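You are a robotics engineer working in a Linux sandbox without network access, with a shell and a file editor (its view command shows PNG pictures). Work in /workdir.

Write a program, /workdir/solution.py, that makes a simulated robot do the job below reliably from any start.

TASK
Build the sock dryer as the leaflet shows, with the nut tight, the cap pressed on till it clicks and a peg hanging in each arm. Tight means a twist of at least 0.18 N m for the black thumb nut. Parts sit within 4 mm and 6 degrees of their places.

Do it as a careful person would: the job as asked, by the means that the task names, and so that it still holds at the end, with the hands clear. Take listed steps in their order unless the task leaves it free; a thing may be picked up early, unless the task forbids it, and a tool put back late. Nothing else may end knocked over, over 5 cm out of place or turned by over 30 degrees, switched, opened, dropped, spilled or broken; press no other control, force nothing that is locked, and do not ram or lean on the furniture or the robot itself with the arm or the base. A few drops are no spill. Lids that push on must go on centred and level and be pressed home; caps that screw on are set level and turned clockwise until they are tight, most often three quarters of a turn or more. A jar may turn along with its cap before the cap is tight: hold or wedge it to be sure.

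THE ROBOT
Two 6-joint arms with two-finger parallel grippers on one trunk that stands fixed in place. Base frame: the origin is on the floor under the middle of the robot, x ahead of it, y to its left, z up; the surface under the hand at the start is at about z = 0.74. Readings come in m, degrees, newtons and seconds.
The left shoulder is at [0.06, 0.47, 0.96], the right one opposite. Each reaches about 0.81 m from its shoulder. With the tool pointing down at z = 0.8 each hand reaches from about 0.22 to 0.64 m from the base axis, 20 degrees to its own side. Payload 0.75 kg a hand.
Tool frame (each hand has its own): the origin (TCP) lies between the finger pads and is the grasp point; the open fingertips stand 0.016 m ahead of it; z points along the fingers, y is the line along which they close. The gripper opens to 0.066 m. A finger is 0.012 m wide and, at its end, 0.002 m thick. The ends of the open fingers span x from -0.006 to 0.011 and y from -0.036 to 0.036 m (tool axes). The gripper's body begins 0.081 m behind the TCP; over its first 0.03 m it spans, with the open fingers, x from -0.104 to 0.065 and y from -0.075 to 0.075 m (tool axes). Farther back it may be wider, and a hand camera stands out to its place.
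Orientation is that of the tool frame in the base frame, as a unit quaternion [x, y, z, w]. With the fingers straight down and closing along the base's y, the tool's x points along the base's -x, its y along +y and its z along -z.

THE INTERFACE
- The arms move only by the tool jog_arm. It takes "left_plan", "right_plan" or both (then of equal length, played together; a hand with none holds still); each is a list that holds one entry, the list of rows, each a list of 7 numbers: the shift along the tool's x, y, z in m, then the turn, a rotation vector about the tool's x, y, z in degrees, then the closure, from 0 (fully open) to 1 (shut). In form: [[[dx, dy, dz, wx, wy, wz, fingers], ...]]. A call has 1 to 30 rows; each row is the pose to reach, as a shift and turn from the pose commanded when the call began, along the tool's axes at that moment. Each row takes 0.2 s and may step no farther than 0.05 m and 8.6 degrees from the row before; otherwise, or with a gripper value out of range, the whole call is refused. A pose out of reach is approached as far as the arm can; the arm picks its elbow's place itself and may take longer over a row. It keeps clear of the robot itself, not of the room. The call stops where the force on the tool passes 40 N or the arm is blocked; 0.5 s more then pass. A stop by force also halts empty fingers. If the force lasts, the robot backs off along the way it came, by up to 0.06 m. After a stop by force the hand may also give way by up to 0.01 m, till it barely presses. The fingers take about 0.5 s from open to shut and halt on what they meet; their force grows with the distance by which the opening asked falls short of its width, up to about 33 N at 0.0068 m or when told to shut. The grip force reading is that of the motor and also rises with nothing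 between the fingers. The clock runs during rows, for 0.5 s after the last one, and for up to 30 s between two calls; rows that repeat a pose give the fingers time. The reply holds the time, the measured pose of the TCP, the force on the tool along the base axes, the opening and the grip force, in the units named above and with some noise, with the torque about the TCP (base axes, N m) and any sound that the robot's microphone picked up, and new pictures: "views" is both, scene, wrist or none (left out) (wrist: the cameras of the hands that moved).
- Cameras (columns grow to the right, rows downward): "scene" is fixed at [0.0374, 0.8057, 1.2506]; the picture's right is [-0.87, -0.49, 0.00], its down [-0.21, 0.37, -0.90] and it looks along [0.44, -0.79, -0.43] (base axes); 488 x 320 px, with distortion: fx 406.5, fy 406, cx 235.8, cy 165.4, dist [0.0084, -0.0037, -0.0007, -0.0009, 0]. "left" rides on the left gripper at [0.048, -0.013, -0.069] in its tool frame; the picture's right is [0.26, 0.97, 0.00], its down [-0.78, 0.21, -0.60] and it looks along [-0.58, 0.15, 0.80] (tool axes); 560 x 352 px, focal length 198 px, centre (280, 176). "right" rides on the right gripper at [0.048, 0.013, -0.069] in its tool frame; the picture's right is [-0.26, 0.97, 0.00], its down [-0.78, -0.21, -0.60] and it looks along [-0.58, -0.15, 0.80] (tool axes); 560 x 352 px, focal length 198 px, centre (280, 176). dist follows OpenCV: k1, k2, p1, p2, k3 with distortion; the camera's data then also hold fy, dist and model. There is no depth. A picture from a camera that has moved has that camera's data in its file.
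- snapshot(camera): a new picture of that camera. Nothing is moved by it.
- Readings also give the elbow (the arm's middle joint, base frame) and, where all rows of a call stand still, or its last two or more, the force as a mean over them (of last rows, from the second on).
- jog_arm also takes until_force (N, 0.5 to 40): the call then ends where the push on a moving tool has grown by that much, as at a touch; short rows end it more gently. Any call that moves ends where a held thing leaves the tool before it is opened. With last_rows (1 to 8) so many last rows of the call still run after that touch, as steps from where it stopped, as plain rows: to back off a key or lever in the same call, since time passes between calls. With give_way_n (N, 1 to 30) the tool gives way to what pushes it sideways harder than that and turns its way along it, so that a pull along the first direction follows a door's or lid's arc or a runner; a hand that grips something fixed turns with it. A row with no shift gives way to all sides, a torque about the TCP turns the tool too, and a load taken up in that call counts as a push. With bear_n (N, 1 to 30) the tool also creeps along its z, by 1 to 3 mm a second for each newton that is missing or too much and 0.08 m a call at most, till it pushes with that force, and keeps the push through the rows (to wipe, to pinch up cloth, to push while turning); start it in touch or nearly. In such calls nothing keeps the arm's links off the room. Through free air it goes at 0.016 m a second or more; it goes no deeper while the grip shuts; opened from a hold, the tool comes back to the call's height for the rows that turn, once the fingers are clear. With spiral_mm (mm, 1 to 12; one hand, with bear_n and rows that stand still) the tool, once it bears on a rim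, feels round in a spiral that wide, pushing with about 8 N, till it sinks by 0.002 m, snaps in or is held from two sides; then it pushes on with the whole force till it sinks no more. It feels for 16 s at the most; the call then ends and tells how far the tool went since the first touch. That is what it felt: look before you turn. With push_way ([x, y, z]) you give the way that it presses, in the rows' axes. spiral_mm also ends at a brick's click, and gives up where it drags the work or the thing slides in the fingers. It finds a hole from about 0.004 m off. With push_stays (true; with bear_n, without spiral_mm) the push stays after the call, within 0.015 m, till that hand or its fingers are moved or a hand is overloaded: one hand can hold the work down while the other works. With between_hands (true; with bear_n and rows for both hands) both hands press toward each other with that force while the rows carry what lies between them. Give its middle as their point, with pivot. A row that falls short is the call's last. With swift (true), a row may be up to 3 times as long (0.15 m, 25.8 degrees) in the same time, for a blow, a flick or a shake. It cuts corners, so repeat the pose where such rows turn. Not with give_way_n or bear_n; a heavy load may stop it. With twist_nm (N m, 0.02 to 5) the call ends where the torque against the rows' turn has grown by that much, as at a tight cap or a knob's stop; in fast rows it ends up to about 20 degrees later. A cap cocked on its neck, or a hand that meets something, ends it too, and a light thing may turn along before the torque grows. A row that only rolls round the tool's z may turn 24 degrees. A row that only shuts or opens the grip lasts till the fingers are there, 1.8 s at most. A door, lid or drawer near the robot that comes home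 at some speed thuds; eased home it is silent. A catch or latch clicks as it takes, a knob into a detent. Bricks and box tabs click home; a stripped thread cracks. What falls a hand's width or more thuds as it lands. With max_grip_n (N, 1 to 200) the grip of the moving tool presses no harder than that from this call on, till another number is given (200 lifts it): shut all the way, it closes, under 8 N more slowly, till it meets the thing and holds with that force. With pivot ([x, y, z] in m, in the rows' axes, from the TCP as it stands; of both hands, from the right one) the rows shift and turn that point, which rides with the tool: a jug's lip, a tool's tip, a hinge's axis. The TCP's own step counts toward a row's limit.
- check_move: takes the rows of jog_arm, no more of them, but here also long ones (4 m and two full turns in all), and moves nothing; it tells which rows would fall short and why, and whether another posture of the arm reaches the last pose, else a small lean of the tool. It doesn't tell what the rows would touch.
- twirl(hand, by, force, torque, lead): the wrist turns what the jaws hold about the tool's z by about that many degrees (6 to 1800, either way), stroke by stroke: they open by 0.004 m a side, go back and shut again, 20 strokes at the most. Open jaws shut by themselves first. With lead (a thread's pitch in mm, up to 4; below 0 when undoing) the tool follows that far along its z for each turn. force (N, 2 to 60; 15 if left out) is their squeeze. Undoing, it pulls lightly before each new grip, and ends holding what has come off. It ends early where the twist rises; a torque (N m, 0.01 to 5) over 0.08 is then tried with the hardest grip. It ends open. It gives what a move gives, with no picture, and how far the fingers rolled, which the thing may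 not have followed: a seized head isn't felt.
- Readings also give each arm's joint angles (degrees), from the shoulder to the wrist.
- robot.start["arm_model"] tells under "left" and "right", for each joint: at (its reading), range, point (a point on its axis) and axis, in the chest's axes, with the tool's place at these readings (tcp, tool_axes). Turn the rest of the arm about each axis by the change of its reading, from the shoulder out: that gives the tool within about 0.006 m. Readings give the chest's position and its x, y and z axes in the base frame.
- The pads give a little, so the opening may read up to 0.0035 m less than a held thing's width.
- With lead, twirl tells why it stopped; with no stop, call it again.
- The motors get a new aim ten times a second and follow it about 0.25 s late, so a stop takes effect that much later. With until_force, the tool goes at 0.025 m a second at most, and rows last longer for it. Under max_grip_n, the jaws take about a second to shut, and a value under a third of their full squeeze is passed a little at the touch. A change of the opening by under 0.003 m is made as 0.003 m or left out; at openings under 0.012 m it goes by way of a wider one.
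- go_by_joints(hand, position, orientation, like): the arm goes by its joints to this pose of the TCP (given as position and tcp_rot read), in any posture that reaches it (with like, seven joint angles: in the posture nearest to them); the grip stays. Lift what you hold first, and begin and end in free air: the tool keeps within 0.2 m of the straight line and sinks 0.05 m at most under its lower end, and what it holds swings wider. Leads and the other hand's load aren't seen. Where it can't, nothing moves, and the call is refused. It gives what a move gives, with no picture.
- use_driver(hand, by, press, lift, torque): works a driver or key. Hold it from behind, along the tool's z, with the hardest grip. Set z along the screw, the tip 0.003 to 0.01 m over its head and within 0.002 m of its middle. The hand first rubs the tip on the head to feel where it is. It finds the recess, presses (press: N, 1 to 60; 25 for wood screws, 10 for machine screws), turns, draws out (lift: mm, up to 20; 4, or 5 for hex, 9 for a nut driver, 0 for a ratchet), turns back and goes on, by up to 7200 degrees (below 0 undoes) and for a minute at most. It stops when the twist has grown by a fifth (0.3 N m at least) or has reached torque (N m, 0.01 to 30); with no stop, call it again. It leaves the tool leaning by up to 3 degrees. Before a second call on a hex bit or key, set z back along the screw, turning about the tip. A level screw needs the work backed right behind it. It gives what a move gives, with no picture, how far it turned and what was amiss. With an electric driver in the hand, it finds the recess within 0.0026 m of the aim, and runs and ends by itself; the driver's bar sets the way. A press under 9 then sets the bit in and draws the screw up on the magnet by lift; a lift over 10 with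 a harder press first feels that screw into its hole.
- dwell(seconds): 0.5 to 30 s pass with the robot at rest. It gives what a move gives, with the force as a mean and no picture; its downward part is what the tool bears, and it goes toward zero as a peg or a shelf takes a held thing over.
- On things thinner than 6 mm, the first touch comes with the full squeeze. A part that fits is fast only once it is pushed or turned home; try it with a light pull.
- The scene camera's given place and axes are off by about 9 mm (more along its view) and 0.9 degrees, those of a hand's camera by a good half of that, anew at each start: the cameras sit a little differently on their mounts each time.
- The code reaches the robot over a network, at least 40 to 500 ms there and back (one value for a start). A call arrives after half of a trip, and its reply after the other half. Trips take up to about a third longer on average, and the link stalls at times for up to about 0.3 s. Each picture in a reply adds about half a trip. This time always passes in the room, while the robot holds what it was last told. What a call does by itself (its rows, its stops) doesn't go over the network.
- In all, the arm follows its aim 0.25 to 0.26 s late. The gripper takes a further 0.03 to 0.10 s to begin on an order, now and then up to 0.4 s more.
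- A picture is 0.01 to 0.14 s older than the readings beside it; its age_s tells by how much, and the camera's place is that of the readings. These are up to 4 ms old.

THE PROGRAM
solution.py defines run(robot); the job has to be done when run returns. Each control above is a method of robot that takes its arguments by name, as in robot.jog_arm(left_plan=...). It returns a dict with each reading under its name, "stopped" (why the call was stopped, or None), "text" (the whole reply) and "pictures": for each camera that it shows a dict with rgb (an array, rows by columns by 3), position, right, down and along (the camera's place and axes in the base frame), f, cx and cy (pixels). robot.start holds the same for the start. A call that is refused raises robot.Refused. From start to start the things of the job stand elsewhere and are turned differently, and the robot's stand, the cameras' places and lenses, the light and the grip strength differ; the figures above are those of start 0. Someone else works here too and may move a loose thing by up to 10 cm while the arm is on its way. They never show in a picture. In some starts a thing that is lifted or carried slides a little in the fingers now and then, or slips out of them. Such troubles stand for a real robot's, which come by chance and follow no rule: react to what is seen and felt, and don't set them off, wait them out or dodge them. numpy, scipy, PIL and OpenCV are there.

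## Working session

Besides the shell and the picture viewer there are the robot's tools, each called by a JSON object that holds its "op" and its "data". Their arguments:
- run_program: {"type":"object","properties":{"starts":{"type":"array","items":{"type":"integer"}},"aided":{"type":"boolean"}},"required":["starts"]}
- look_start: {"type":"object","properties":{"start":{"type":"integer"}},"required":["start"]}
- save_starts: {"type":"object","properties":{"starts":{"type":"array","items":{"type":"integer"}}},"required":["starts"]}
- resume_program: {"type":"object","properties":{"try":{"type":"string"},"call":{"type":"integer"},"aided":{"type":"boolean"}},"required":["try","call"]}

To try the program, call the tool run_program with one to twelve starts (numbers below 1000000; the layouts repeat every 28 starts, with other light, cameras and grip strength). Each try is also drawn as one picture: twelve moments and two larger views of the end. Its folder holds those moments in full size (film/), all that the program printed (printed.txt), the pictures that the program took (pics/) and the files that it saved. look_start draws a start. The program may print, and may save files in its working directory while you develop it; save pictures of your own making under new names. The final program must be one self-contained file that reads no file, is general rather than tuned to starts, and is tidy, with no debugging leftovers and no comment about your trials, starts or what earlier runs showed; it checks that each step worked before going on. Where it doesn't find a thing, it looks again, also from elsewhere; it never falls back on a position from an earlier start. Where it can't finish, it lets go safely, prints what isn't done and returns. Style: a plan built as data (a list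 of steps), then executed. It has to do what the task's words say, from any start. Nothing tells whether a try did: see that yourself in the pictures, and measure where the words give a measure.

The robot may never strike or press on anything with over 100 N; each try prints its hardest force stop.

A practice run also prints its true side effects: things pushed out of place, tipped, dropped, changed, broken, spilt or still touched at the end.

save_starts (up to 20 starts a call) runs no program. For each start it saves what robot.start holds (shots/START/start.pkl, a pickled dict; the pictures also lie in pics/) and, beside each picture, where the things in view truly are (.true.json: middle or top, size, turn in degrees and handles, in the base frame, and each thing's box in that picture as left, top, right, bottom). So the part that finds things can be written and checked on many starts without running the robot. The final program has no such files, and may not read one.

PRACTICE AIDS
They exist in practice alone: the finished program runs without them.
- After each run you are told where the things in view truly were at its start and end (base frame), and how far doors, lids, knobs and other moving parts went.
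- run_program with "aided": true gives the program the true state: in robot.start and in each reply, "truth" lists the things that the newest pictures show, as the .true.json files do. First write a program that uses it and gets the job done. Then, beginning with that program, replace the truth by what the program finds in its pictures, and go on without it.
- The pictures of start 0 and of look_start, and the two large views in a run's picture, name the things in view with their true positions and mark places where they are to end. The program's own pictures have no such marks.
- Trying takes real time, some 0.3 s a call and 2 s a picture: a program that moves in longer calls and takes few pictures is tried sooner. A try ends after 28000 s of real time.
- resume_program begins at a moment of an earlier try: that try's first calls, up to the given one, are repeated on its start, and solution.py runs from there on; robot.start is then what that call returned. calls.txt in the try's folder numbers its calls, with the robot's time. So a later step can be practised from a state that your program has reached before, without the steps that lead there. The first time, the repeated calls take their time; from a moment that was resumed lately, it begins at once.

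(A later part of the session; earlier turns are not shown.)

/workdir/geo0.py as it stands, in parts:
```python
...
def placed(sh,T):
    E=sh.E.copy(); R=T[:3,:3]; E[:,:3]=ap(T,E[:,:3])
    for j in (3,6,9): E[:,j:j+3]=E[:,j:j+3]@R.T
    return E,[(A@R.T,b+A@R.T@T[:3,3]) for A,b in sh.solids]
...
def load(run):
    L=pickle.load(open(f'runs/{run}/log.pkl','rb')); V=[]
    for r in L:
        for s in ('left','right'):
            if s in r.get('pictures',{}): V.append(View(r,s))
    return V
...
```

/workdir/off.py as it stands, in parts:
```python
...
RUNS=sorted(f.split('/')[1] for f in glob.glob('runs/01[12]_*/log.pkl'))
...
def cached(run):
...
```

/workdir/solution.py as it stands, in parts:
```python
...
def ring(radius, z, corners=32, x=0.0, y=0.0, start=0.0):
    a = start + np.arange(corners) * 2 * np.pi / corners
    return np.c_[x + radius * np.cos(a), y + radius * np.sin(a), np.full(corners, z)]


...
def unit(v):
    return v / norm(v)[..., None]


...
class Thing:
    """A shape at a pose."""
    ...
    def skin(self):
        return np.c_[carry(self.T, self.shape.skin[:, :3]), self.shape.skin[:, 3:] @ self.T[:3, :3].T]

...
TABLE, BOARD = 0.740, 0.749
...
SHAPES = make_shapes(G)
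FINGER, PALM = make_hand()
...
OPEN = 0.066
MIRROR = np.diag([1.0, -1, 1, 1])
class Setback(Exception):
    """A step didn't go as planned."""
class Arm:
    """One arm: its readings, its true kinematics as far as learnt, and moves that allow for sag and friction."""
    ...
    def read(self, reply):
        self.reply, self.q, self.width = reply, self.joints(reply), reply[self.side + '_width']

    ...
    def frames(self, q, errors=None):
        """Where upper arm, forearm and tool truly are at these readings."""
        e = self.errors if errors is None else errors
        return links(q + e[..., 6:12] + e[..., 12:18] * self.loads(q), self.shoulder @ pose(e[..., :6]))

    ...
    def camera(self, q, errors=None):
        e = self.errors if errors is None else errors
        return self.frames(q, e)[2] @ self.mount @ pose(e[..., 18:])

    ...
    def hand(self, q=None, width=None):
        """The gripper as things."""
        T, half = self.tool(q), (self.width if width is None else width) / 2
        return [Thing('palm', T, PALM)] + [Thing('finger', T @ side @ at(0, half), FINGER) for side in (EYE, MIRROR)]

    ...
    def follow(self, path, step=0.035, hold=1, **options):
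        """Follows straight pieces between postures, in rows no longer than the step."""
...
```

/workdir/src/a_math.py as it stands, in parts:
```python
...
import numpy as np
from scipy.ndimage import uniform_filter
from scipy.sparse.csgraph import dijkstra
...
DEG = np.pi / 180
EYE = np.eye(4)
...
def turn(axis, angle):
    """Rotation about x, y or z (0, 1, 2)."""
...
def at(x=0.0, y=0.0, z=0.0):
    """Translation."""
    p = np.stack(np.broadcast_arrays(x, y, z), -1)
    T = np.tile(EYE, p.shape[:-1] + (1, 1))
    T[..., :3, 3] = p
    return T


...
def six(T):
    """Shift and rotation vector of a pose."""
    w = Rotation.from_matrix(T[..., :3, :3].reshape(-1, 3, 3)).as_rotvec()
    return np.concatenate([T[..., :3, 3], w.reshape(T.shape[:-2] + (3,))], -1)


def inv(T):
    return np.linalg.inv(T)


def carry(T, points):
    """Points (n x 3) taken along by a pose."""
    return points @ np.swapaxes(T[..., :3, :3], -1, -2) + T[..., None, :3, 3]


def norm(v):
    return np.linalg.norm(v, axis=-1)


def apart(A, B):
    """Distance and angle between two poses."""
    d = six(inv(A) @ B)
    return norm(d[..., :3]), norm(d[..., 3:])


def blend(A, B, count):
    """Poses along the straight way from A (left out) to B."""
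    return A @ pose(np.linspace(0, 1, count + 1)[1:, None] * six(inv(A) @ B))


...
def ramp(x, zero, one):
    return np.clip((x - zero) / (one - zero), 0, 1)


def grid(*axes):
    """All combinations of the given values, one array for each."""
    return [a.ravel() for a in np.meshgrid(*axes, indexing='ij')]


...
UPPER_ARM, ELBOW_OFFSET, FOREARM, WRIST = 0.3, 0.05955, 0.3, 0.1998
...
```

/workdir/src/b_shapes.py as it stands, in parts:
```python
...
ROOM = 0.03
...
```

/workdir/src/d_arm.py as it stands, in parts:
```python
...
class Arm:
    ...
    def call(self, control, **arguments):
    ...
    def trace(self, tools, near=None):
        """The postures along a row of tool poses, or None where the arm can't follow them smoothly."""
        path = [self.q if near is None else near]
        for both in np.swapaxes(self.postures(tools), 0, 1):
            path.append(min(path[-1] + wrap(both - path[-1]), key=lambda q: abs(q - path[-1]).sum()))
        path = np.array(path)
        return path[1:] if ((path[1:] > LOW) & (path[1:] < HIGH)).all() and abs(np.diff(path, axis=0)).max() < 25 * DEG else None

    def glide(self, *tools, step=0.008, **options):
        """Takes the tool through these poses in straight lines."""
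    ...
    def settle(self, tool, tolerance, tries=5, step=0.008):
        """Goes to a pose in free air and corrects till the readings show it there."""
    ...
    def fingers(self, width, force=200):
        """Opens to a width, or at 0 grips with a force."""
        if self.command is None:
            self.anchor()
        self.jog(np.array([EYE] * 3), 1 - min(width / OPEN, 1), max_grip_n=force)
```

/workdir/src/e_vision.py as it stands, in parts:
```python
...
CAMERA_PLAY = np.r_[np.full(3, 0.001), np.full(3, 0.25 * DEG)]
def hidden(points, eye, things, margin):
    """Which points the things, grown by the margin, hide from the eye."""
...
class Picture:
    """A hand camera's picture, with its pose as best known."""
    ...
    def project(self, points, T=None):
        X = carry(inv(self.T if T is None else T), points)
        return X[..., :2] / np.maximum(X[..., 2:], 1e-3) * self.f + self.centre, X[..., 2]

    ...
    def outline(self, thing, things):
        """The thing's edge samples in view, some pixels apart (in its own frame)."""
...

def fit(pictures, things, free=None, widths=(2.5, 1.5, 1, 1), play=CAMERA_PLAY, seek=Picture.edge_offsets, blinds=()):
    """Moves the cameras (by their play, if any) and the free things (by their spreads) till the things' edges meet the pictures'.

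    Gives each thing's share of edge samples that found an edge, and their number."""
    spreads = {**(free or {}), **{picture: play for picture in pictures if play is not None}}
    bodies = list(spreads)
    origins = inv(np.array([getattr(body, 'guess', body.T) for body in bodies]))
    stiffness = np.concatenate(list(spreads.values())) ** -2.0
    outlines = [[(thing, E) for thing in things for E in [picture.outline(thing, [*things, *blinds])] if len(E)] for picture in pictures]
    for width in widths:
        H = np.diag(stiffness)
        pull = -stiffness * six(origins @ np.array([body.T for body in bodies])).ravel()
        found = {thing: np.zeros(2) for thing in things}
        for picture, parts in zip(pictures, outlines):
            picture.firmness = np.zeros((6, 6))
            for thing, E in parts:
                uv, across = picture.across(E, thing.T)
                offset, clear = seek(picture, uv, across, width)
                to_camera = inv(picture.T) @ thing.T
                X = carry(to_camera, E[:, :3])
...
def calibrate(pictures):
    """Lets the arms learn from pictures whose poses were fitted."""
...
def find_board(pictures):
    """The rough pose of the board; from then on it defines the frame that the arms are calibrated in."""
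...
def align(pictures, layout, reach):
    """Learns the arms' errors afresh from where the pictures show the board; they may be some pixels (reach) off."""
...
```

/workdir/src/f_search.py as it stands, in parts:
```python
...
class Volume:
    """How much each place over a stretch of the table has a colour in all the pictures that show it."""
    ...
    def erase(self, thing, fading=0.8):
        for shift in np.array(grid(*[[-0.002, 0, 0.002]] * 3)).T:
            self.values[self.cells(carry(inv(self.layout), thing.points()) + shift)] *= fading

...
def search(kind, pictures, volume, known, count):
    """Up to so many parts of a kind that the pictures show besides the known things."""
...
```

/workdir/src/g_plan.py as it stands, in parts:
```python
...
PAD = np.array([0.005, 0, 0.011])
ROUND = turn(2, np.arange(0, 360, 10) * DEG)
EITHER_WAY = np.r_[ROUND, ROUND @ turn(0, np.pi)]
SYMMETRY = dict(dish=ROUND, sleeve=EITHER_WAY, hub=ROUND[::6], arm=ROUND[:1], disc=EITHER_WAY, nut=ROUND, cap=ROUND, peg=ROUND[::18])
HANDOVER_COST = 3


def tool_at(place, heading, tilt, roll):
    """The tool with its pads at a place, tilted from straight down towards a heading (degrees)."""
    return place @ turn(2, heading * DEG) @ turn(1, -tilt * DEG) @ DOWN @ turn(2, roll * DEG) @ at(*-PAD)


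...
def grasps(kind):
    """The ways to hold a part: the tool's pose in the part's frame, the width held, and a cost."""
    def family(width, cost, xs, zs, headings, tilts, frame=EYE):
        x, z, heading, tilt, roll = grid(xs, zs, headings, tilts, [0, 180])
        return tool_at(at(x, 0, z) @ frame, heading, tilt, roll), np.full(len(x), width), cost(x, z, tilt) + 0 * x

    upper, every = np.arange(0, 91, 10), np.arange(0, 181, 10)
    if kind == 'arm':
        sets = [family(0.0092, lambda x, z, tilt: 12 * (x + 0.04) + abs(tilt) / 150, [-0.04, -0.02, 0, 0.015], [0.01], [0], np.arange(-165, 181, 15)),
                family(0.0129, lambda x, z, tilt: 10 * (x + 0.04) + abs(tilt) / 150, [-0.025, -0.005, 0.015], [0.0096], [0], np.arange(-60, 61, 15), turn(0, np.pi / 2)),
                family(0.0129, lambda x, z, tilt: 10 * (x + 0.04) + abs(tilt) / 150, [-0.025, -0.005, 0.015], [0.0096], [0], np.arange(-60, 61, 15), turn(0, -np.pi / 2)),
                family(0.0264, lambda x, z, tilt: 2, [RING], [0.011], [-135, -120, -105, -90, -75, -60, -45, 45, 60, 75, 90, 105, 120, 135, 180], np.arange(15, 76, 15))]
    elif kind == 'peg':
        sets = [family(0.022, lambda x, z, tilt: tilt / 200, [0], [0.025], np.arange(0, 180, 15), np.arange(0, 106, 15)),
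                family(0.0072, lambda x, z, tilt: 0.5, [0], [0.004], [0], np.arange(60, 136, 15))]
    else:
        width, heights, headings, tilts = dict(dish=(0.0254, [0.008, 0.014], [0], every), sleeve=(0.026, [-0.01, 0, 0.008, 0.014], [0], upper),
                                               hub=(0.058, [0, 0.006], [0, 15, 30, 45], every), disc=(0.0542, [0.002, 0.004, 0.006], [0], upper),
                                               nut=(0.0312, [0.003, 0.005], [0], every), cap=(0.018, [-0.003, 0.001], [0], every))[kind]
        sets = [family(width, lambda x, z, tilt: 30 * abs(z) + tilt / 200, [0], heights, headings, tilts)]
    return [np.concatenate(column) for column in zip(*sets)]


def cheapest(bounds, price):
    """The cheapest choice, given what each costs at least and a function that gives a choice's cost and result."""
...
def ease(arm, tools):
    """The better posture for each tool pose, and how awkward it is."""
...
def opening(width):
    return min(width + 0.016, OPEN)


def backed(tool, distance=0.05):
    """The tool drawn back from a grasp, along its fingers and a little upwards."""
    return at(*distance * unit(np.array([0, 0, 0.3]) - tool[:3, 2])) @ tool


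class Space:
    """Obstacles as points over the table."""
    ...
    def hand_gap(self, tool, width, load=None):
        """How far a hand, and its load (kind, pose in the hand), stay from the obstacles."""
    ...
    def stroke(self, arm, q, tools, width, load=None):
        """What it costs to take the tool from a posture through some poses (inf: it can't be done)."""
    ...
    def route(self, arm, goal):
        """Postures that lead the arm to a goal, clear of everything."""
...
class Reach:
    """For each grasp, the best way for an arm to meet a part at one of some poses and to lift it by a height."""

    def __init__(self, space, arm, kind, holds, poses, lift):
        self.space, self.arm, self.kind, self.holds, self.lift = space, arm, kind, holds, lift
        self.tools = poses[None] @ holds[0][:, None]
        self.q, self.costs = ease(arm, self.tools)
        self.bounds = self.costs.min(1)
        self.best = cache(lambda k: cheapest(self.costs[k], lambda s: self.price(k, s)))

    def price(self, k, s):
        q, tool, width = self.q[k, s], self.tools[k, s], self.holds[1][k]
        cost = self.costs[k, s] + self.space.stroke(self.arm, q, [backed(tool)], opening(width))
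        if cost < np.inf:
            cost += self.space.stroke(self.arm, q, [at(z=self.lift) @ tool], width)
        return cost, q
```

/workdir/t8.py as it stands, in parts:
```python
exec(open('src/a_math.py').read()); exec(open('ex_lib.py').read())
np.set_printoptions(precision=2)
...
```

```bash
cd /workdir && python3 - <<'E'
s=open('src/e_vision.py').read()
s=s.replace("""    stiffness = np.concatenate(list(spreads.values())) ** -2.0
""","""    stiffness = block_diag(*[inv(S @ S.T) if S.ndim == 2 else np.diag(S ** -2.0) for S in spreads.values()])
""").replace("H = np.diag(stiffness)","H = stiffness.copy()").replace("pull = -stiffness * six(","pull = -stiffness @ six(")
s=s.replace("def fit(",'''def spread(thing, frame, millimetres, degrees):
    """How far a thing may be off along and about the axes of a frame, as shifts and turns in its own."""
    T = inv(thing.T) @ frame
    R = T[:3, :3]
    return np.block([[R, np.cross(T[:3, 3], R.T).T], [0 * R, R]]) * np.r_[np.array(millimetres) / 1000, np.array(degrees) * DEG]


def fit(''')
open('src/e_vision.py','w').write(s)
s=open('src/a_math.py').read()
s=s.replace("from scipy.ndimage","from scipy.linalg import block_diag\nfrom scipy.ndimage")
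open('src/a_math.py','w').write(s)
s=open('src/g_plan.py').read()
s=s.replace("""    return at(*distance * unit(np.array([0, 0, 0.3]) - tool[:3, 2])) @ tool
""","""    return tool @ at(*distance * unit(np.array([0.3 * tool[2, 0], 0, -1])))
""")
s=s.replace("""    return [np.concatenate(column) for column in zip(*sets)]
""","""    tools, widths, costs = map(np.concatenate, zip(*sets))
    part = Space(EYE, [Thing(kind, ALOFT).points()])
    clear = [part.hand_gap(ALOFT @ tool, width + 0.006) > 0.001 and part.hand_gap(ALOFT @ tool @ at(z=-0.015), opening(width)) > 0.002
             for tool, width in zip(tools, widths)]
    return tools[clear], widths[clear], costs[clear]
""").replace("HANDOVER_COST = 3\n","HANDOVER_COST = 3\nALOFT = at(z=2)\n")
s+='''

def hand_points(tool, width):
    return np.concatenate([carry(tool, PALM.skin[::2, :3])] + [Thing('finger', tool @ side @ at(0, width / 2), FINGER).points() for side in (EYE, MIRROR)])


def passing_cost(first, first_width, second, second_width):
    """How well two hands get along on one part (inf: they would touch)."""
    gap = ROOM
    for a, a_width, b, b_width in ((first, first_width, second, second_width), (second, second_width, first, first_width)):
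        if gap > 0.003:
            space = Space(EYE, [hand_points(ALOFT @ a, a_width)])
            gap = min(gap, *[space.hand_gap(ALOFT @ b @ at(z=-back), width) for back, width in ((0, b_width), (0, opening(b_width)), (0.025, opening(b_width)))])
    return HANDOVER_COST + 1.5 * ramp(gap, 0.012, 0.003) + ramp(first[:3, 2] @ second[:3, 2], 0, 0.8) if gap > 0.003 else np.inf


class Chooser:
    """Chooses the hands and grasps that bring a part from where it is to one of some goal poses."""

    def __init__(self, space, arms, kind, goals, lift):
        self.space, self.arms, self.kind, self.holds = space, arms, kind, grasps(kind)
        self.goals, self.lift = goals, lift
        self.ends = {arm: Reach(space, arm, self.holds, goals, lift) for arm in arms}
        self.turns = SYMMETRY[kind][::max(1, len(SYMMETRY[kind]) // 12)]
        self.passing = cache(lambda k, j, s: passing_cost(self.holds[0][k], self.holds[1][k], self.turns[s] @ self.holds[0][j], self.holds[1][j]))

    def end(self, arm, k):
        return self.ends[arm].best(k)[0] + self.holds[2][k]

    def onward(self, arm, grasp, width, passes):
        """Cost and choice of the other hand's grasp, for a part to be passed on once or twice."""
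        tools, widths, costs = self.holds
        tools = self.turns[None] @ tools[:, None]
        facing = HANDOVER_COST + ramp(tools[..., :3, 2] @ grasp[:3, 2], 0, 0.8)
        facing[norm(tools[..., :3, 3] - 0.02 * tools[..., :3, 2] - grasp[:3, 3] + 0.02 * grasp[:3, 2]) < 0.03] = np.inf
        if passes == 1:
            rest, bounds = lambda k, s: self.end(arm.other, k), (self.ends[arm.other].bounds + costs)[:, None]
        else:
            rest = lambda k, s: self.onward(arm.other, tools[k, s], widths[k], 1)[0] + costs[k] / 2
            bounds = costs[:, None] / 2 + HANDOVER_COST + self.least_end(arm) + 0.5

        def price(k, s):
            if passes == 1 and rest(k, s) == np.inf:
                return np.inf, None
            cost = passing_cost(grasp, width, tools[k, s], widths[k])
            return cost + (rest(k, s) if cost < np.inf else 0), (tools[k, s], widths[k])
        return cheapest(facing + bounds, price)

    @cache
    def least_end(self, arm):
        return cheapest(self.ends[arm].bounds + self.holds[2], lambda k: (self.end(arm, k), k))[0]

    def from_table(self, parts):
        """The part to take, the arm, its posture at the grasp, and the width to hold."""
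        starts = [(part, arm, Reach(self.space, arm, self.holds, part.T @ SYMMETRY[self.kind], 0.05)) for part in parts for arm in self.arms]
        tools, widths, costs = self.holds
        bounds = [[reach.bounds + rest for rest in (self.ends[arm].bounds + costs, costs / 2 + HANDOVER_COST + self.least_end(arm.other) + 0.5,
                                                    costs / 2 + 2 * HANDOVER_COST + self.least_end(arm) + 1)] for _, arm, reach in starts]

        def price(i, passes, k):
            part, arm, reach = starts[i]
            cost, q = reach.best(k)
            if cost < np.inf:
                cost += self.onward(arm, tools[k], widths[k], passes)[0] + costs[k] / 2 if passes else self.end(arm, k)
            return cost, (part, arm, q, widths[k], passes)
        return cheapest(np.array(bounds), price)

    def from_hand(self, arm):
        """Cost and posture for putting the held part in place with the present grasp."""
        holds = inv(arm.in_hand)[None], [arm.grip]
        return Reach(self.space, arm, holds, self.goals, self.lift).best(0)


def meeting(space, giver, grasp, width):
    """Postures at which one hand offers its part and the other takes it with a grasp."""
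    poses = at(*RANDOM.uniform([0.3, -0.12, 0.9], [0.44, 0.12, 1.1], (3000, 3)).T)
    poses[:, :3, :3] = Rotation.random(3000, random_state=RANDOM).as_matrix()
    (first, first_cost), (second, second_cost) = ease(giver, poses @ inv(giver.in_hand)), ease(giver.other, poses @ grasp)

    def price(i):
        cost = first_cost[i] + second_cost[i]
        for arm, q, wide in ((giver, first[i], giver.grip), (giver.other, second[i], width)):
            if min(space.gap(arm, q[None], OPEN, arm.held and (arm.held.kind, arm.in_hand)), arm.tool(q)[0, 3] - 0.2) < 0.02:
                return np.inf, None
            cost += space.stroke(arm, q, [arm.tool(q) @ at(z=-0.06)], opening(wide))
        forearms = [carry(arm.frames(q)[1], np.linspace([0, 0, 0], [FOREARM, 0, 0], 8)) for arm, q in ((giver, first[i]), (giver.other, second[i]))]
        return cost if norm(forearms[0][:, None] - forearms[1]).min() > 0.16 else np.inf, (first[i], second[i])
    return cheapest(first_cost + second_cost + 3 * (poses[:, 2, 3] - 0.9), price)[1]


def viewpoint(space, arm, spot, blinds, distance, elevation, unlike=()):
    """A posture from which the arm's camera sees a spot well, from another side than the given places."""
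    count = 3000
    heading, rise = RANDOM.uniform(0, 2 * np.pi, count), elevation * DEG + RANDOM.normal(size=count) * 12 * DEG
    away = distance * RANDOM.uniform(0.9, 1.6, count)
    aim = turn(2, RANDOM.uniform(0, 2 * np.pi, count)) @ turn(0, RANDOM.uniform(-28, -12, count) * DEG)
    cameras = at(*spot) @ turn(2, heading) @ turn(1, -rise - np.pi / 2) @ at(z=-away) @ aim
    q, cost = ease(arm, cameras @ inv(arm.mount))
    cost = 0.5 * cost + 1.5 * away / distance + abs(rise - elevation * DEG) * 1.5 + 0.1 * abs(q - arm.q).sum(1)
    for place in unlike:
        cost += 2 * (unit(cameras[:, :3, 3] - spot) @ unit(place - spot)) ** 2

    def price(i):
        if arm.tool(q[i])[0, 3] < 0.2 or space.gap(arm, q[i:i + 1], OPEN) < 0.02:
            return np.inf, None
        return cost[i] + 4 * hidden(spot + ring(0.012, 0.003, 8), cameras[i, :3, 3], blinds, 0).mean(), q[i]
    return cheapest(cost, price)[1]
'''
s=s.replace("def __init__(self, space, arm, kind, holds, poses, lift):\n        self.space, self.arm, self.kind, self.holds, self.lift = space, arm, kind, holds, lift","def __init__(self, space, arm, holds, poses, lift):\n        self.space, self.arm, self.holds, self.lift = space, arm, holds, lift")
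s=s.replace("""        self.passing = cache(lambda k, j, s: passing_cost(self.holds[0][k], self.holds[1][k], self.turns[s] @ self.holds[0][j], self.holds[1][j]))
""","")
s=s.replace("""            cost += self.space.stroke(self.arm, q, [at(z=self.lift) @ tool], width)""","""            cost += self.space.stroke(self.arm, q, [at(z=self.lift) @ tool], width + 0.008)""")
open('src/g_plan.py','w').write(s)
E
cat > src/h_work.py <<'E'


# ---------------------------------------------------------------- the workplace

COUNTS = dict(dish=1, hub=1, disc=1, arm=6, sleeve=2, nut=1, cap=1, peg=6)
HOME = (0.30, 0.35, 1.06, 0, 0, 0)
# Poses to look from, for the left hand: place, heading, tilt and roll. The right hand mirrors them.
OVERVIEWS = [(0.33, 0.27, 1.06, 0, 0, 0), (0.40, 0.16, 1.06, -40, 10, 0), (0.42, 0.36, 1.06, -80, 25, 0),
             (0.50, 0.25, 1.06, -20, 20, -150), (0.42, 0.2, 1.06, 60, 10, 0)]
# Places on the board to look at from near by, for each hand.
PATCHES = dict(left=[(-0.13, 0.22), (-0.13, 0.42), (0.02, 0.45), (0.03, 0.3), (0.15, 0.35), (0.15, 0.2), (0.02, 0.17), (-0.05, 0.33)],
               right=[(-0.12, -0.12), (-0.13, -0.35), (0.0, -0.38), (0.13, -0.38), (0.13, -0.2), (0.0, -0.18)])


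def keep_outs():
    """Walls before the leaflet and before the things at the table's end, in the board's frame."""
    y, z = grid(np.arange(-0.6, -0.03, 0.012), np.arange(0, 0.26, 0.012))
    x, h = grid(np.arange(-0.22, 0.5, 0.012), np.arange(0, 0.16, 0.012))
    return np.r_[np.c_[0.16 + 0.25 * z + 0.2 * np.maximum(y + 0.15, 0), y, TABLE + z], np.c_[x, 0.62 + 0.2 * h, TABLE + h]]


class Workplace:
    """What is known of the table, and the means to look at it and to get about."""

    def __init__(self, robot):
        self.robot = robot
        self.arms = left, right = Arm(robot, 'left'), Arm(robot, 'right')
        left.other, right.other = right, left
        self.layout, self.fixed, self.loose, self.placed = None, [], [], []

    def things(self):
        return self.fixed + self.placed + self.loose

    def space(self, arm=None):
        """The obstacles; for an arm that moves now, the other arm is one too."""
        points = [thing.points() for thing in self.things()] + [carry(self.layout, keep_outs())]
        return Space(self.layout, points + ([arm.other.points()] if arm else []))

    def travel(self, arm, q):
        if q is None:
            raise Setback(f'the {arm.side} arm has no place to go')
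        if not arm.follow(self.space(arm).route(arm, q) if self.layout is not None else [q]):
            raise Setback(f'the {arm.side} arm was stopped on its way')

    def posture(self, arm, x, y, z, heading, tilt, roll):
        q, cost = ease(arm, tool_at(at(x, y * arm.way, z), heading * arm.way, tilt, roll * arm.way))
        return q if cost < np.inf else None

    def park(self, arm):
        home = self.posture(arm, *HOME)
        if abs(arm.q - home).max() > 8 * DEG:
            self.travel(arm, home)

    def snap(self, *arms):
        arms[0].call('dwell', seconds=0.5)
        return [Picture(arm, self.robot.snapshot(camera=arm.side)['pictures'][arm.side]) for arm in arms]

    def sight(self, pictures, free=None, blinds=()):
        """Fits new pictures to what stands fast, and the free things to the pictures."""
        free = free or {}
        marks = [thing for thing in self.things() if thing not in free]
        fit(pictures, marks, widths=(2, 1.5, 1), play=2 * CAMERA_PLAY, blinds=[*free, *blinds])
        if free:
            fit(pictures, [*marks, *free], free, widths=(4, 3, 2, 1.5), blinds=blinds)
            shares = fit(pictures, [*marks, *free], free, widths=(1.5, 1, 1), blinds=blinds)
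            for thing in free:
                thing.rating, thing.seen = shares[thing]
        calibrate(pictures)

    def view(self, arm, spot, distance=0.17, elevation=65, unlike=()):
        """A picture of a spot."""
        self.travel(arm, viewpoint(self.space(arm), arm, spot, self.things() + arm.other.hand(), distance, elevation, unlike))
        return self.snap(arm)[0]

    def survey(self):
        """Finds the board, calibrates both arms on it and finds the parts."""
        pictures = []
        for arm in self.arms:
            arm.follow([arm.q - [0, 2 * max(0.01, 1.06 - arm.tool()[2, 3]), 0, 0, 0, 0]])
        for arm in self.arms:
            self.park(arm)
        for arm in self.arms:
            for view in OVERVIEWS:
                self.travel(arm, self.posture(arm, *view))
                pictures += self.snap(arm)
            self.park(arm)
        self.layout = find_board(pictures)
        align(pictures, self.layout, 40)
        self.fixed = [Thing('board', self.layout), Thing('mast', self.layout)]
        self.loose = [Thing('peg', self.layout @ at(0.0755, -0.175 - 0.047 * k, 0.789) @ turn(2, np.pi / 2)) for k in range(6)]
        for arm in self.arms:
            for spot in carry(self.layout, np.array([(x, y, 0.77) for x, y in PATCHES[arm.side]])):
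                pictures.append(self.view(arm, spot, 0.19, 70, [pictures[-1].T[:3, 3]]))
            self.park(arm)
        align(pictures, self.layout, 7)
        for _ in range(2):
            self.gather(pictures, COUNTS)
            fit(pictures, self.things(), {thing: LOOSE for thing in self.loose}, widths=(1.5, 1, 1), play=2 * CAMERA_PLAY)
            self.relearn(pictures)

    def relearn(self, pictures):
        for picture in pictures:
            picture.arm.sightings.clear()
            fit([picture], self.things(), widths=(1, 1), play=3 * CAMERA_PLAY)
        calibrate(pictures)

    def missing(self, kind):
        return COUNTS[kind] - sum(thing and thing.kind == kind or 0 for thing in self.things() + [arm.held for arm in self.arms])

    def gather(self, pictures, kinds):
        """Searches the pictures for the parts that are missing."""
        for picture in pictures:
            picture.view = picture.clear(self.things())
        volume = cache(lambda colour: Volume(pictures, colour, self.layout, np.array([-0.25, -0.55, TABLE - 0.002]), np.array([0.32, 0.6, 0.81])))
        for kind in kinds:
            if self.missing(kind):
                for thing in self.things()[1:]:
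                    volume(SHAPES[kind].colour).erase(thing)
                self.loose += search(kind, pictures, volume(SHAPES[kind].colour), self.things(), self.missing(kind))
E
cat > src/i_build.py <<'E'


# ---------------------------------------------------------------- handling parts

class Builder(Workplace):

    def resting(self, part):
        return spread(part, at(*part.T[:3, 3]), (3, 3, 0.7), (1.2, 1.2, 5))

    def gripped(self, arm):
        arm.held.T = arm.tool() @ arm.in_hand
        return spread(arm.held, arm.tool() @ at(*PAD), (2, 0.7, 2), (1.5, 5, 1.5))

    def grip(self, arm, part, width, force):
        arm.fingers(0, force)
        if not -0.005 < arm.width - width < 0.003:
            arm.fingers(opening(width))
            arm.glide(backed(arm.tool()))
            raise Setback(f'the {part.kind} is not between the fingers')
        arm.held, arm.grip, arm.gripped_width = part, width, arm.width

    def pick(self, part, arm, q, width):
        grasp = inv(part.T) @ arm.tool(q)
        self.travel(arm, arm.trace(blend(arm.tool(q), backed(arm.tool(q)), 5), q)[-1])
        arm.fingers(OPEN)
        picture, = self.snap(arm)
        self.sight([picture], {part: self.resting(part)})
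        if part.rating < 0.6:
            raise Setback(f'the {part.kind} is not where it was')
        tool = arm.tool() @ inv(picture.tool()) @ part.T @ grasp
        arm.fingers(opening(width))
        arm.settle(backed(tool, 0.028), 0.002, 2)
        arm.settle(tool, 0.0015, 2)
        arm.in_hand = inv(picture.tool() @ inv(arm.tool(picture.q)) @ arm.tool()) @ part.T
        arm.in_hand[1, 3] = inv(grasp)[1, 3]
        self.grip(arm, part, width, 25)
        self.loose.remove(part)
        arm.glide(at(z=0.05) @ arm.tool())

    def inspect(self, holder, lookers, free=None):
        """Measures how the part sits in the hand."""
        pictures = self.snap(*lookers)
        self.sight(pictures, {holder.held: self.gripped(holder), **(free or {})})
        holder.in_hand = inv(holder.tool()) @ holder.held.T
        return pictures

    def hand_over(self, giver, grasp, width):
        taker, part = giver.other, giver.held
        offer, take = meeting(self.space(), giver, grasp, width)
        self.park(taker)
        self.travel(giver, offer)
        self.travel(taker, taker.trace(blend(taker.tool(take), taker.tool(take) @ at(z=-0.05), 5), take)[-1])
        taker.fingers(OPEN)
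        picture = self.inspect(giver, [taker, giver])[0]
        slip = taker.tool() @ inv(picture.tool())
        taker.fingers(opening(width))
        taker.settle(slip @ part.T @ grasp @ at(z=-0.028), 0.002, 2)
        taker.settle(slip @ part.T @ grasp, 0.0012, 3)
        taker.in_hand = inv(taker.tool()) @ slip @ part.T
        taker.in_hand[1, 3] = inv(grasp)[1, 3]
        self.grip(taker, part, width, 25)
        giver.fingers(opening(giver.grip))
        giver.held = None
        giver.glide(giver.tool() @ at(z=-0.05))
        self.park(giver)

    def bring(self, kind, goals, lift):
        """Gets a part into a hand that can put it at one of the goals. Gives the arm and its posture there."""
        parts = [thing for thing in self.loose if thing.kind == kind]
        chooser = Chooser(self.space(), self.arms, kind, goals, lift)
        cost, choice = chooser.from_table(parts)
        if not choice:
            raise Setback(f'no grasp brings the {kind} to its place')
        part, arm, q, width, passes = choice
        self.park(arm.other)
        self.pick(part, arm, q, width)
        self.inspect(arm, [arm])
        for left in range(passes, 0, -1):
            self.hand_over(arm, *Chooser(self.space(), self.arms, kind, goals, lift).onward(arm, inv(arm.in_hand), arm.grip, left)[1])
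            arm = arm.other
            self.inspect(arm, [arm])
        return arm, Chooser(self.space(), self.arms, kind, goals, lift).from_hand(arm)[1]

    def hover(self, arm, q, lift, spot, free=None):
        """Holds the part over its place, with the other hand watching. Gives the part's pose at its place."""
        goal = arm.tool(q) @ arm.in_hand
        self.travel(arm, arm.trace(blend(arm.tool(q), at(z=lift) @ arm.tool(q), 12), q)[-1])
        space = self.space(arm.other)
        space = Space(self.layout, [space.points, hand_points(arm.tool(q), OPEN), hand_points(backed(arm.tool(q)), OPEN)])
        self.travel(arm.other, viewpoint(space, arm.other, spot, self.things() + arm.hand(), 0.11, 20, [arm.camera(arm.q)[:3, 3]]))
        for _ in range(2):
            self.inspect(arm, [arm, arm.other], free)
            arm.settle(at(z=lift) @ goal @ inv(arm.in_hand), 0.0008)
        return goal

    def let_go(self, arm):
        part = arm.held
        arm.fingers(opening(arm.grip))
        arm.held = None
        self.placed.append(part)
        arm.glide(backed(arm.tool()))

    def stack(self, kind, height):
        goals = self.layout @ at(z=height) @ turn(2, 30 * DEG) @ SYMMETRY[kind]
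        bottom = height + SHAPES[kind].corners[:, 2].min()
        lift = MAST_TOP + 0.012 - bottom
        arm, q = self.bring(kind, goals, lift)
        goal = self.hover(arm, q, lift, carry(self.layout, np.array([[0, 0, MAST_TOP + 0.005]]))[0])
        for z in [lift - 0.022, *np.arange(lift - 0.04, 0, -0.02), 0]:
            arm.glide(at(z=z) @ goal @ inv(arm.in_hand), step=0.005)
            print('  down', round(z, 3), np.round(1000 * ((arm.tool() @ arm.in_hand)[:3, 3] - goal[:3, 3] - [0, 0, z]), 1), arm.reply[arm.side + '_contact_force'], arm.width)
            if (arm.tool() @ arm.in_hand)[2, 3] - goal[2, 3] - z > 0.008:
                raise Setback('stuck')
        part = arm.held
        part.T = goal
        self.let_go(arm)
        self.sight(self.snap(arm, arm.other), {part: spread(part, goal, (1, 1, 3), (1, 1, 3))})
        print('  placed', np.round(six(inv(goal) @ part.T) / [.001, .001, .001, DEG, DEG, DEG], 1), part.rating)
E
cat > dev.py <<'E'


import pickle, time, traceback, os, io, base64
np.set_printoptions(precision=3, suppress=True, linewidth=200)
class Rec:
    def __init__(s, robot, n0=0): s.r, s.start, s.Refused, s.log, s.n, s.t = robot, robot.start, robot.Refused, [], n0, 0
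    def __getattr__(s, name):
        if name.startswith('__'): raise AttributeError(name)
        def f(**kw):
            r = getattr(s.r, name)(**kw); s.n += 1; s.t = r.get('time_s', s.t)
            s.log.append((name, kw, {k: ({c: {**p, 'rgb': cv2.imencode('.png', p['rgb'])[1]} for c, p in v.items()} if k == 'pictures' else v) for k, v in r.items()}))
            if r.get('stopped'): print('   STOP', s.n, name, r['stopped'])
            for k in r:
                if 'sound' in k or 'reach' in k: print('   NOTE', s.n, k, r[k])
            return r
        return f
def fmt(T): return np.round(six(T) / [.001, .001, .001, DEG, DEG, DEG], 1)
def overlay(p, things, free, sc=2):
    im = cv2.resize(np.ascontiguousarray(p.rgb[..., ::-1]), None, fx=sc, fy=sc, interpolation=cv2.INTER_CUBIC)
    for t in things:
        for u in p.project(carry(t.T, p.outline(t, things)[:, :3]))[0]:
            cv2.circle(im, tuple(np.round((u + .5) * sc - .5).astype(int)), 1, (0, 0, 255) if t in free else (0, 255, 0), -1)
    return im
_sight = Workplace.sight
def sight(self, pictures, free=None, blinds=(), **kw):
    before = {t: t.T for t in free or {}}
    r = _sight(self, pictures, free, blinds, **kw)
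    things = list(dict.fromkeys([*self.things(), *(free or {}), *blinds]))
    print('   sight', self.robot.n, *[f'{t.kind} {t.rating:.2f}/{t.seen:.0f} {fmt(inv(T) @ t.T)}' for t, T in before.items()], *[f'{p.arm.side[0]} {1000 * apart(p.T, p.guess)[0]:.1f}' for p in pictures])
    cv2.imwrite(f'o{self.robot.n:04d}.jpg', np.hstack([overlay(p, things, free or {}) for p in pictures[:2]]), [cv2.IMWRITE_JPEG_QUALITY, 80])
    return r
Workplace.sight = sight
_from_table = Chooser.from_table
def from_table(self, parts):
    t = time.time(); cost, c = _from_table(self, parts)
    if c: print(f'   plan {time.time() - t:.1f}s cost {cost:.1f}', c[1].side, 'passes', c[4], 'w', c[3], 'part', np.round(c[0].T[:3, 3], 3), 'pad', np.round(carry(inv(c[0].T) @ c[1].tool(c[2]), PAD[None])[0], 3), 'z', np.round(c[1].tool(c[2])[:3, 2], 2), 'q', np.round(c[2] / DEG))
    return cost, c
Chooser.from_table = from_table
class Pk(pickle.Pickler):
    def persistent_id(s, o):
        if isinstance(o, Rec): return ('robot',)
        if isinstance(o, Shape): return ('shape', next(k for k, v in SHAPES.items() if v is o))
        if isinstance(o, type) and globals().get(o.__name__) is o and o.__name__ in ('Builder', 'Arm', 'Thing'): return ('class', o.__name__)
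def checkpoint(b, name):
    with open(f'ck_{name}.pkl', 'wb') as f: Pk(f).dump((b, b.robot.n))
    print('CK', name, 'call', b.robot.n, 't', round(b.robot.t), flush=True)
def restore(data, rec):
    u = pickle.Unpickler(io.BytesIO(data)); u.persistent_load = lambda i: rec if i[0] == 'robot' else SHAPES[i[1]] if i[0] == 'shape' else globals()[i[1]]
    b, rec.n = u.load()
    return b
def run(robot):
    rec = Rec(robot)
    try:
        b = restore(base64.b64decode(RESUME), rec) if RESUME else Builder(rec)
        if RESUME: [a.read(robot.start) for a in b.arms]
        script(b)
    except Exception:
        print(traceback.format_exc(-3)[-900:])
    pickle.dump((rec.log, robot.start), open('log.pkl', 'wb'))
E
cat > mk.py <<'E'
import sys,glob,base64
src=''.join(open(f).read() for f in sorted(glob.glob('src/[a-k]_*.py')))
res=base64.b64encode(open(sys.argv[2],'rb').read()).decode() if len(sys.argv)>2 else ''
open('solution.py','w').write(src+open('dev.py').read()+f'\nRESUME={res!r}\n'+open(sys.argv[1]).read())
compile(open('solution.py').read(),'solution.py','exec')
E
cat > s1.py <<'E'
def script(b):
    b.survey(); print([(t.kind,round(getattr(t,'rating',0),2)) for t in b.loose[6:]]); checkpoint(b,'survey')
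    for i,(k,z) in enumerate([('dish',.782),('sleeve',.824),('sleeve',.866),('hub',.8987)]):
        b.stack(k,z); checkpoint(b,f'{k}{i}')
E
cat > t22.py <<'E'
exec(open('off.py').read())
def mock(run):
    A,P,T,lay,L,fixed,parts=cached(run); b=Builder(A['left'].robot); b.arms=(A['left'],A['right']); b.layout=L
    K=[Thing(k,t) for k,t in pickle.load(open(f'runs/{run}/found.pkl','rb'))]; b.fixed=K[:2]; b.loose=K[2:]
    return b,lay
if __name__=='__main__':
  for k in COUNTS: t=time.time(); print(k,len(grasps(k)[0]),round(time.time()-t,1),end='; ')
  for run in [r for r in RUNS if r.split('start')[1] in sys.argv[1].split(',')]:
    b,lay=mock(run); print('\n',run,lay[:2,3]); L=b.layout
    steps=[('dish',L@at(z=.782)@ROUND,.221),('sleeve',L@at(z=.824)@EITHER_WAY,.179),('sleeve',L@at(z=.866)@EITHER_WAY,.137),('hub',L@at(z=.8987)@turn(2,30*DEG)@ROUND[::6],.095)]
    arms=[L@turn(2,a*DEG)@at(SOCKET-TENON,0,.9075) for a in(30,330,90,270,150,210)]
    steps+=[('arm',a[None],.03) for a in arms]+[('disc',L@at(z=.9282)@EITHER_WAY,.058),('nut',L@at(z=.941)@ROUND,.05),('cap',L@at(z=.968)@ROUND,.03)]+[('peg',a@at(RING,0,-.002)@ROUND,.06) for a in arms]
    for kind,goals,lift in steps:
        t=time.time(); parts=[p for p in b.loose if p.kind==kind]
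        if not parts: continue
        ch=Chooser(b.space(),b.arms,kind,goals,lift); cost,c=ch.from_table(parts)
        if not c: print(kind,'NONE',round(time.time()-t,1),[round(ch.least_end(a),1) for a in b.arms]); p=parts[0]
        else: p=c[0]; print(kind,f'{time.time()-t:.1f}s cost {cost:.1f}',c[1].side,'passes',c[4],'w',c[3],'pad',carry(inv(p.T)@c[1].tool(c[2]),PAD[None])[0],'tilt',round(np.arccos(-c[1].tool(c[2])[2,2])/DEG),[round(float(ch.least_end(a)),1) for a in b.arms],flush=True)
        b.loose.remove(p); p.T=goals[0]; b.placed.append(p)
E
export OMP_NUM_THREADS=1 OPENBLAS_NUM_THREADS=1; timeout 500 python3 t22.py 19,23
```

```text
dish 34 0.1; hub 304 0.1; disc 60 0.0; arm 284 0.1; sleeve 80 0.0; nut 76 0.0; cap 76 0.0; peg 202 0.0; 
 011_start19 [ 0.485 -0.08 ]
dish 4.4s cost 1.8 left passes 0 w 0.0254 pad [-0.    -0.     0.008] tilt 50 [1.4, 0.8]
sleeve 5.6s cost 1.3 left passes 0 w 0.026 pad [-0. -0.  0.] tilt 49 [0.9, 0.4]
sleeve 1.6s cost 1.0 right passes 0 w 0.026 pad [ 0. -0. -0.] tilt 30 [0.6, 0.2]
hub 6.1s cost 0.8 right passes 0 w 0.058 pad [ 0.  0. -0.] tilt 19 [0.5, 0.1]
arm 0.2s cost 4.3 left passes 0 w 0.0129 pad [-0.005 -0.     0.01 ] tilt 11 [0.5, 0.9]
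arm 2.3s cost 4.2 left passes 1 w 0.0092 pad [-0.04  0.    0.01] tilt 15 [inf, 0.3]
arm 0.2s cost 3.0 left passes 0 w 0.0129 pad [ 0.015 -0.     0.01 ] tilt 26 [0.5, 0.4]
arm 7.8s cost 4.8 left passes 1 w 0.0092 pad [-0.04  0.    0.01] tilt 15 [1.5, 0.3]
arm 4.1s cost 4.7 left passes 1 w 0.0092 pad [-0.04  0.    0.01] tilt 15 [0.6, 0.2]
arm 1.7s cost 6.2 left passes 1 w 0.0092 pad [-0.04  0.    0.01] tilt 0 [1.0, 0.4]
disc 6.1s cost 1.2 right passes 0 w 0.0542 pad [-0.    -0.     0.006] tilt 20 [0.5, 0.3]
nut 12.0s cost 0.8 right passes 0 w 0.0312 pad [-0.     0.     0.005] tilt 20 [1.1, 0.4]
cap 4.4s cost 0.8 right passes 0 w 0.018 pad [-0.    -0.     0.001] tilt 17 [0.3, 0.1]
peg 6.8s cost 4.7 right passes 0 w 0.022 pad [0.    0.    0.025] tilt 45 [4.1, 2.0]
peg 15.7s cost 3.6 right passes 0 w 0.022 pad [0.    0.    0.025] tilt 30 [inf, 1.4]
peg 29.0s cost 4.6 right passes 0 w 0.022 pad [0.    0.    0.025] tilt 30 [1.4, 2.0]
peg 52.0s cost 2.7 right passes 0 w 0.022 pad [-0.     0.     0.025] tilt 0 [inf, 1.3]
peg 62.0s cost 3.6 right passes 0 w 0.022 pad [-0.     0.     0.025] tilt 15 [1.4, 1.4]/workdir/t22.py:18: RuntimeWarning: invalid value encountered in arccos
  else: p=c[0]; print(kind,f'{time.time()-t:.1f}s cost {cost:.1f}',c[1].side,'passes',c[4],'w',c[3],'pad',carry(inv(p.T)@c[1].tool(c[2]),PAD[None])[0],'tilt',round(np.arccos(-c[1].tool(c[2])[2,2])/DEG),[round(float(ch.least_end(a)),1) for a in b.arms],flush=True)
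Traceback (most recent call last):
  File "/workdir/t22.py", line 18, in <module>
    else: p=c[0]; print(kind,f'{time.time()-t:.1f}s cost {cost:.1f}',c[1].side,'passes',c[4],'w',c[3],'pad',carry(inv(p.T)@c[1].tool(c[2]),PAD[None])[0],'tilt',round(np.arccos(-c[1].tool(c[2])[2,2])/DEG),[round(float(ch.least_end(a)),1) for a in b.arms],flush=True)
                                                                                                                                                                ~~~~~^^^^^^^^^^^^^^^^^^^^^^^^^^^^^^^^^^^^^^
ValueError: cannot convert float NaN to integer
```

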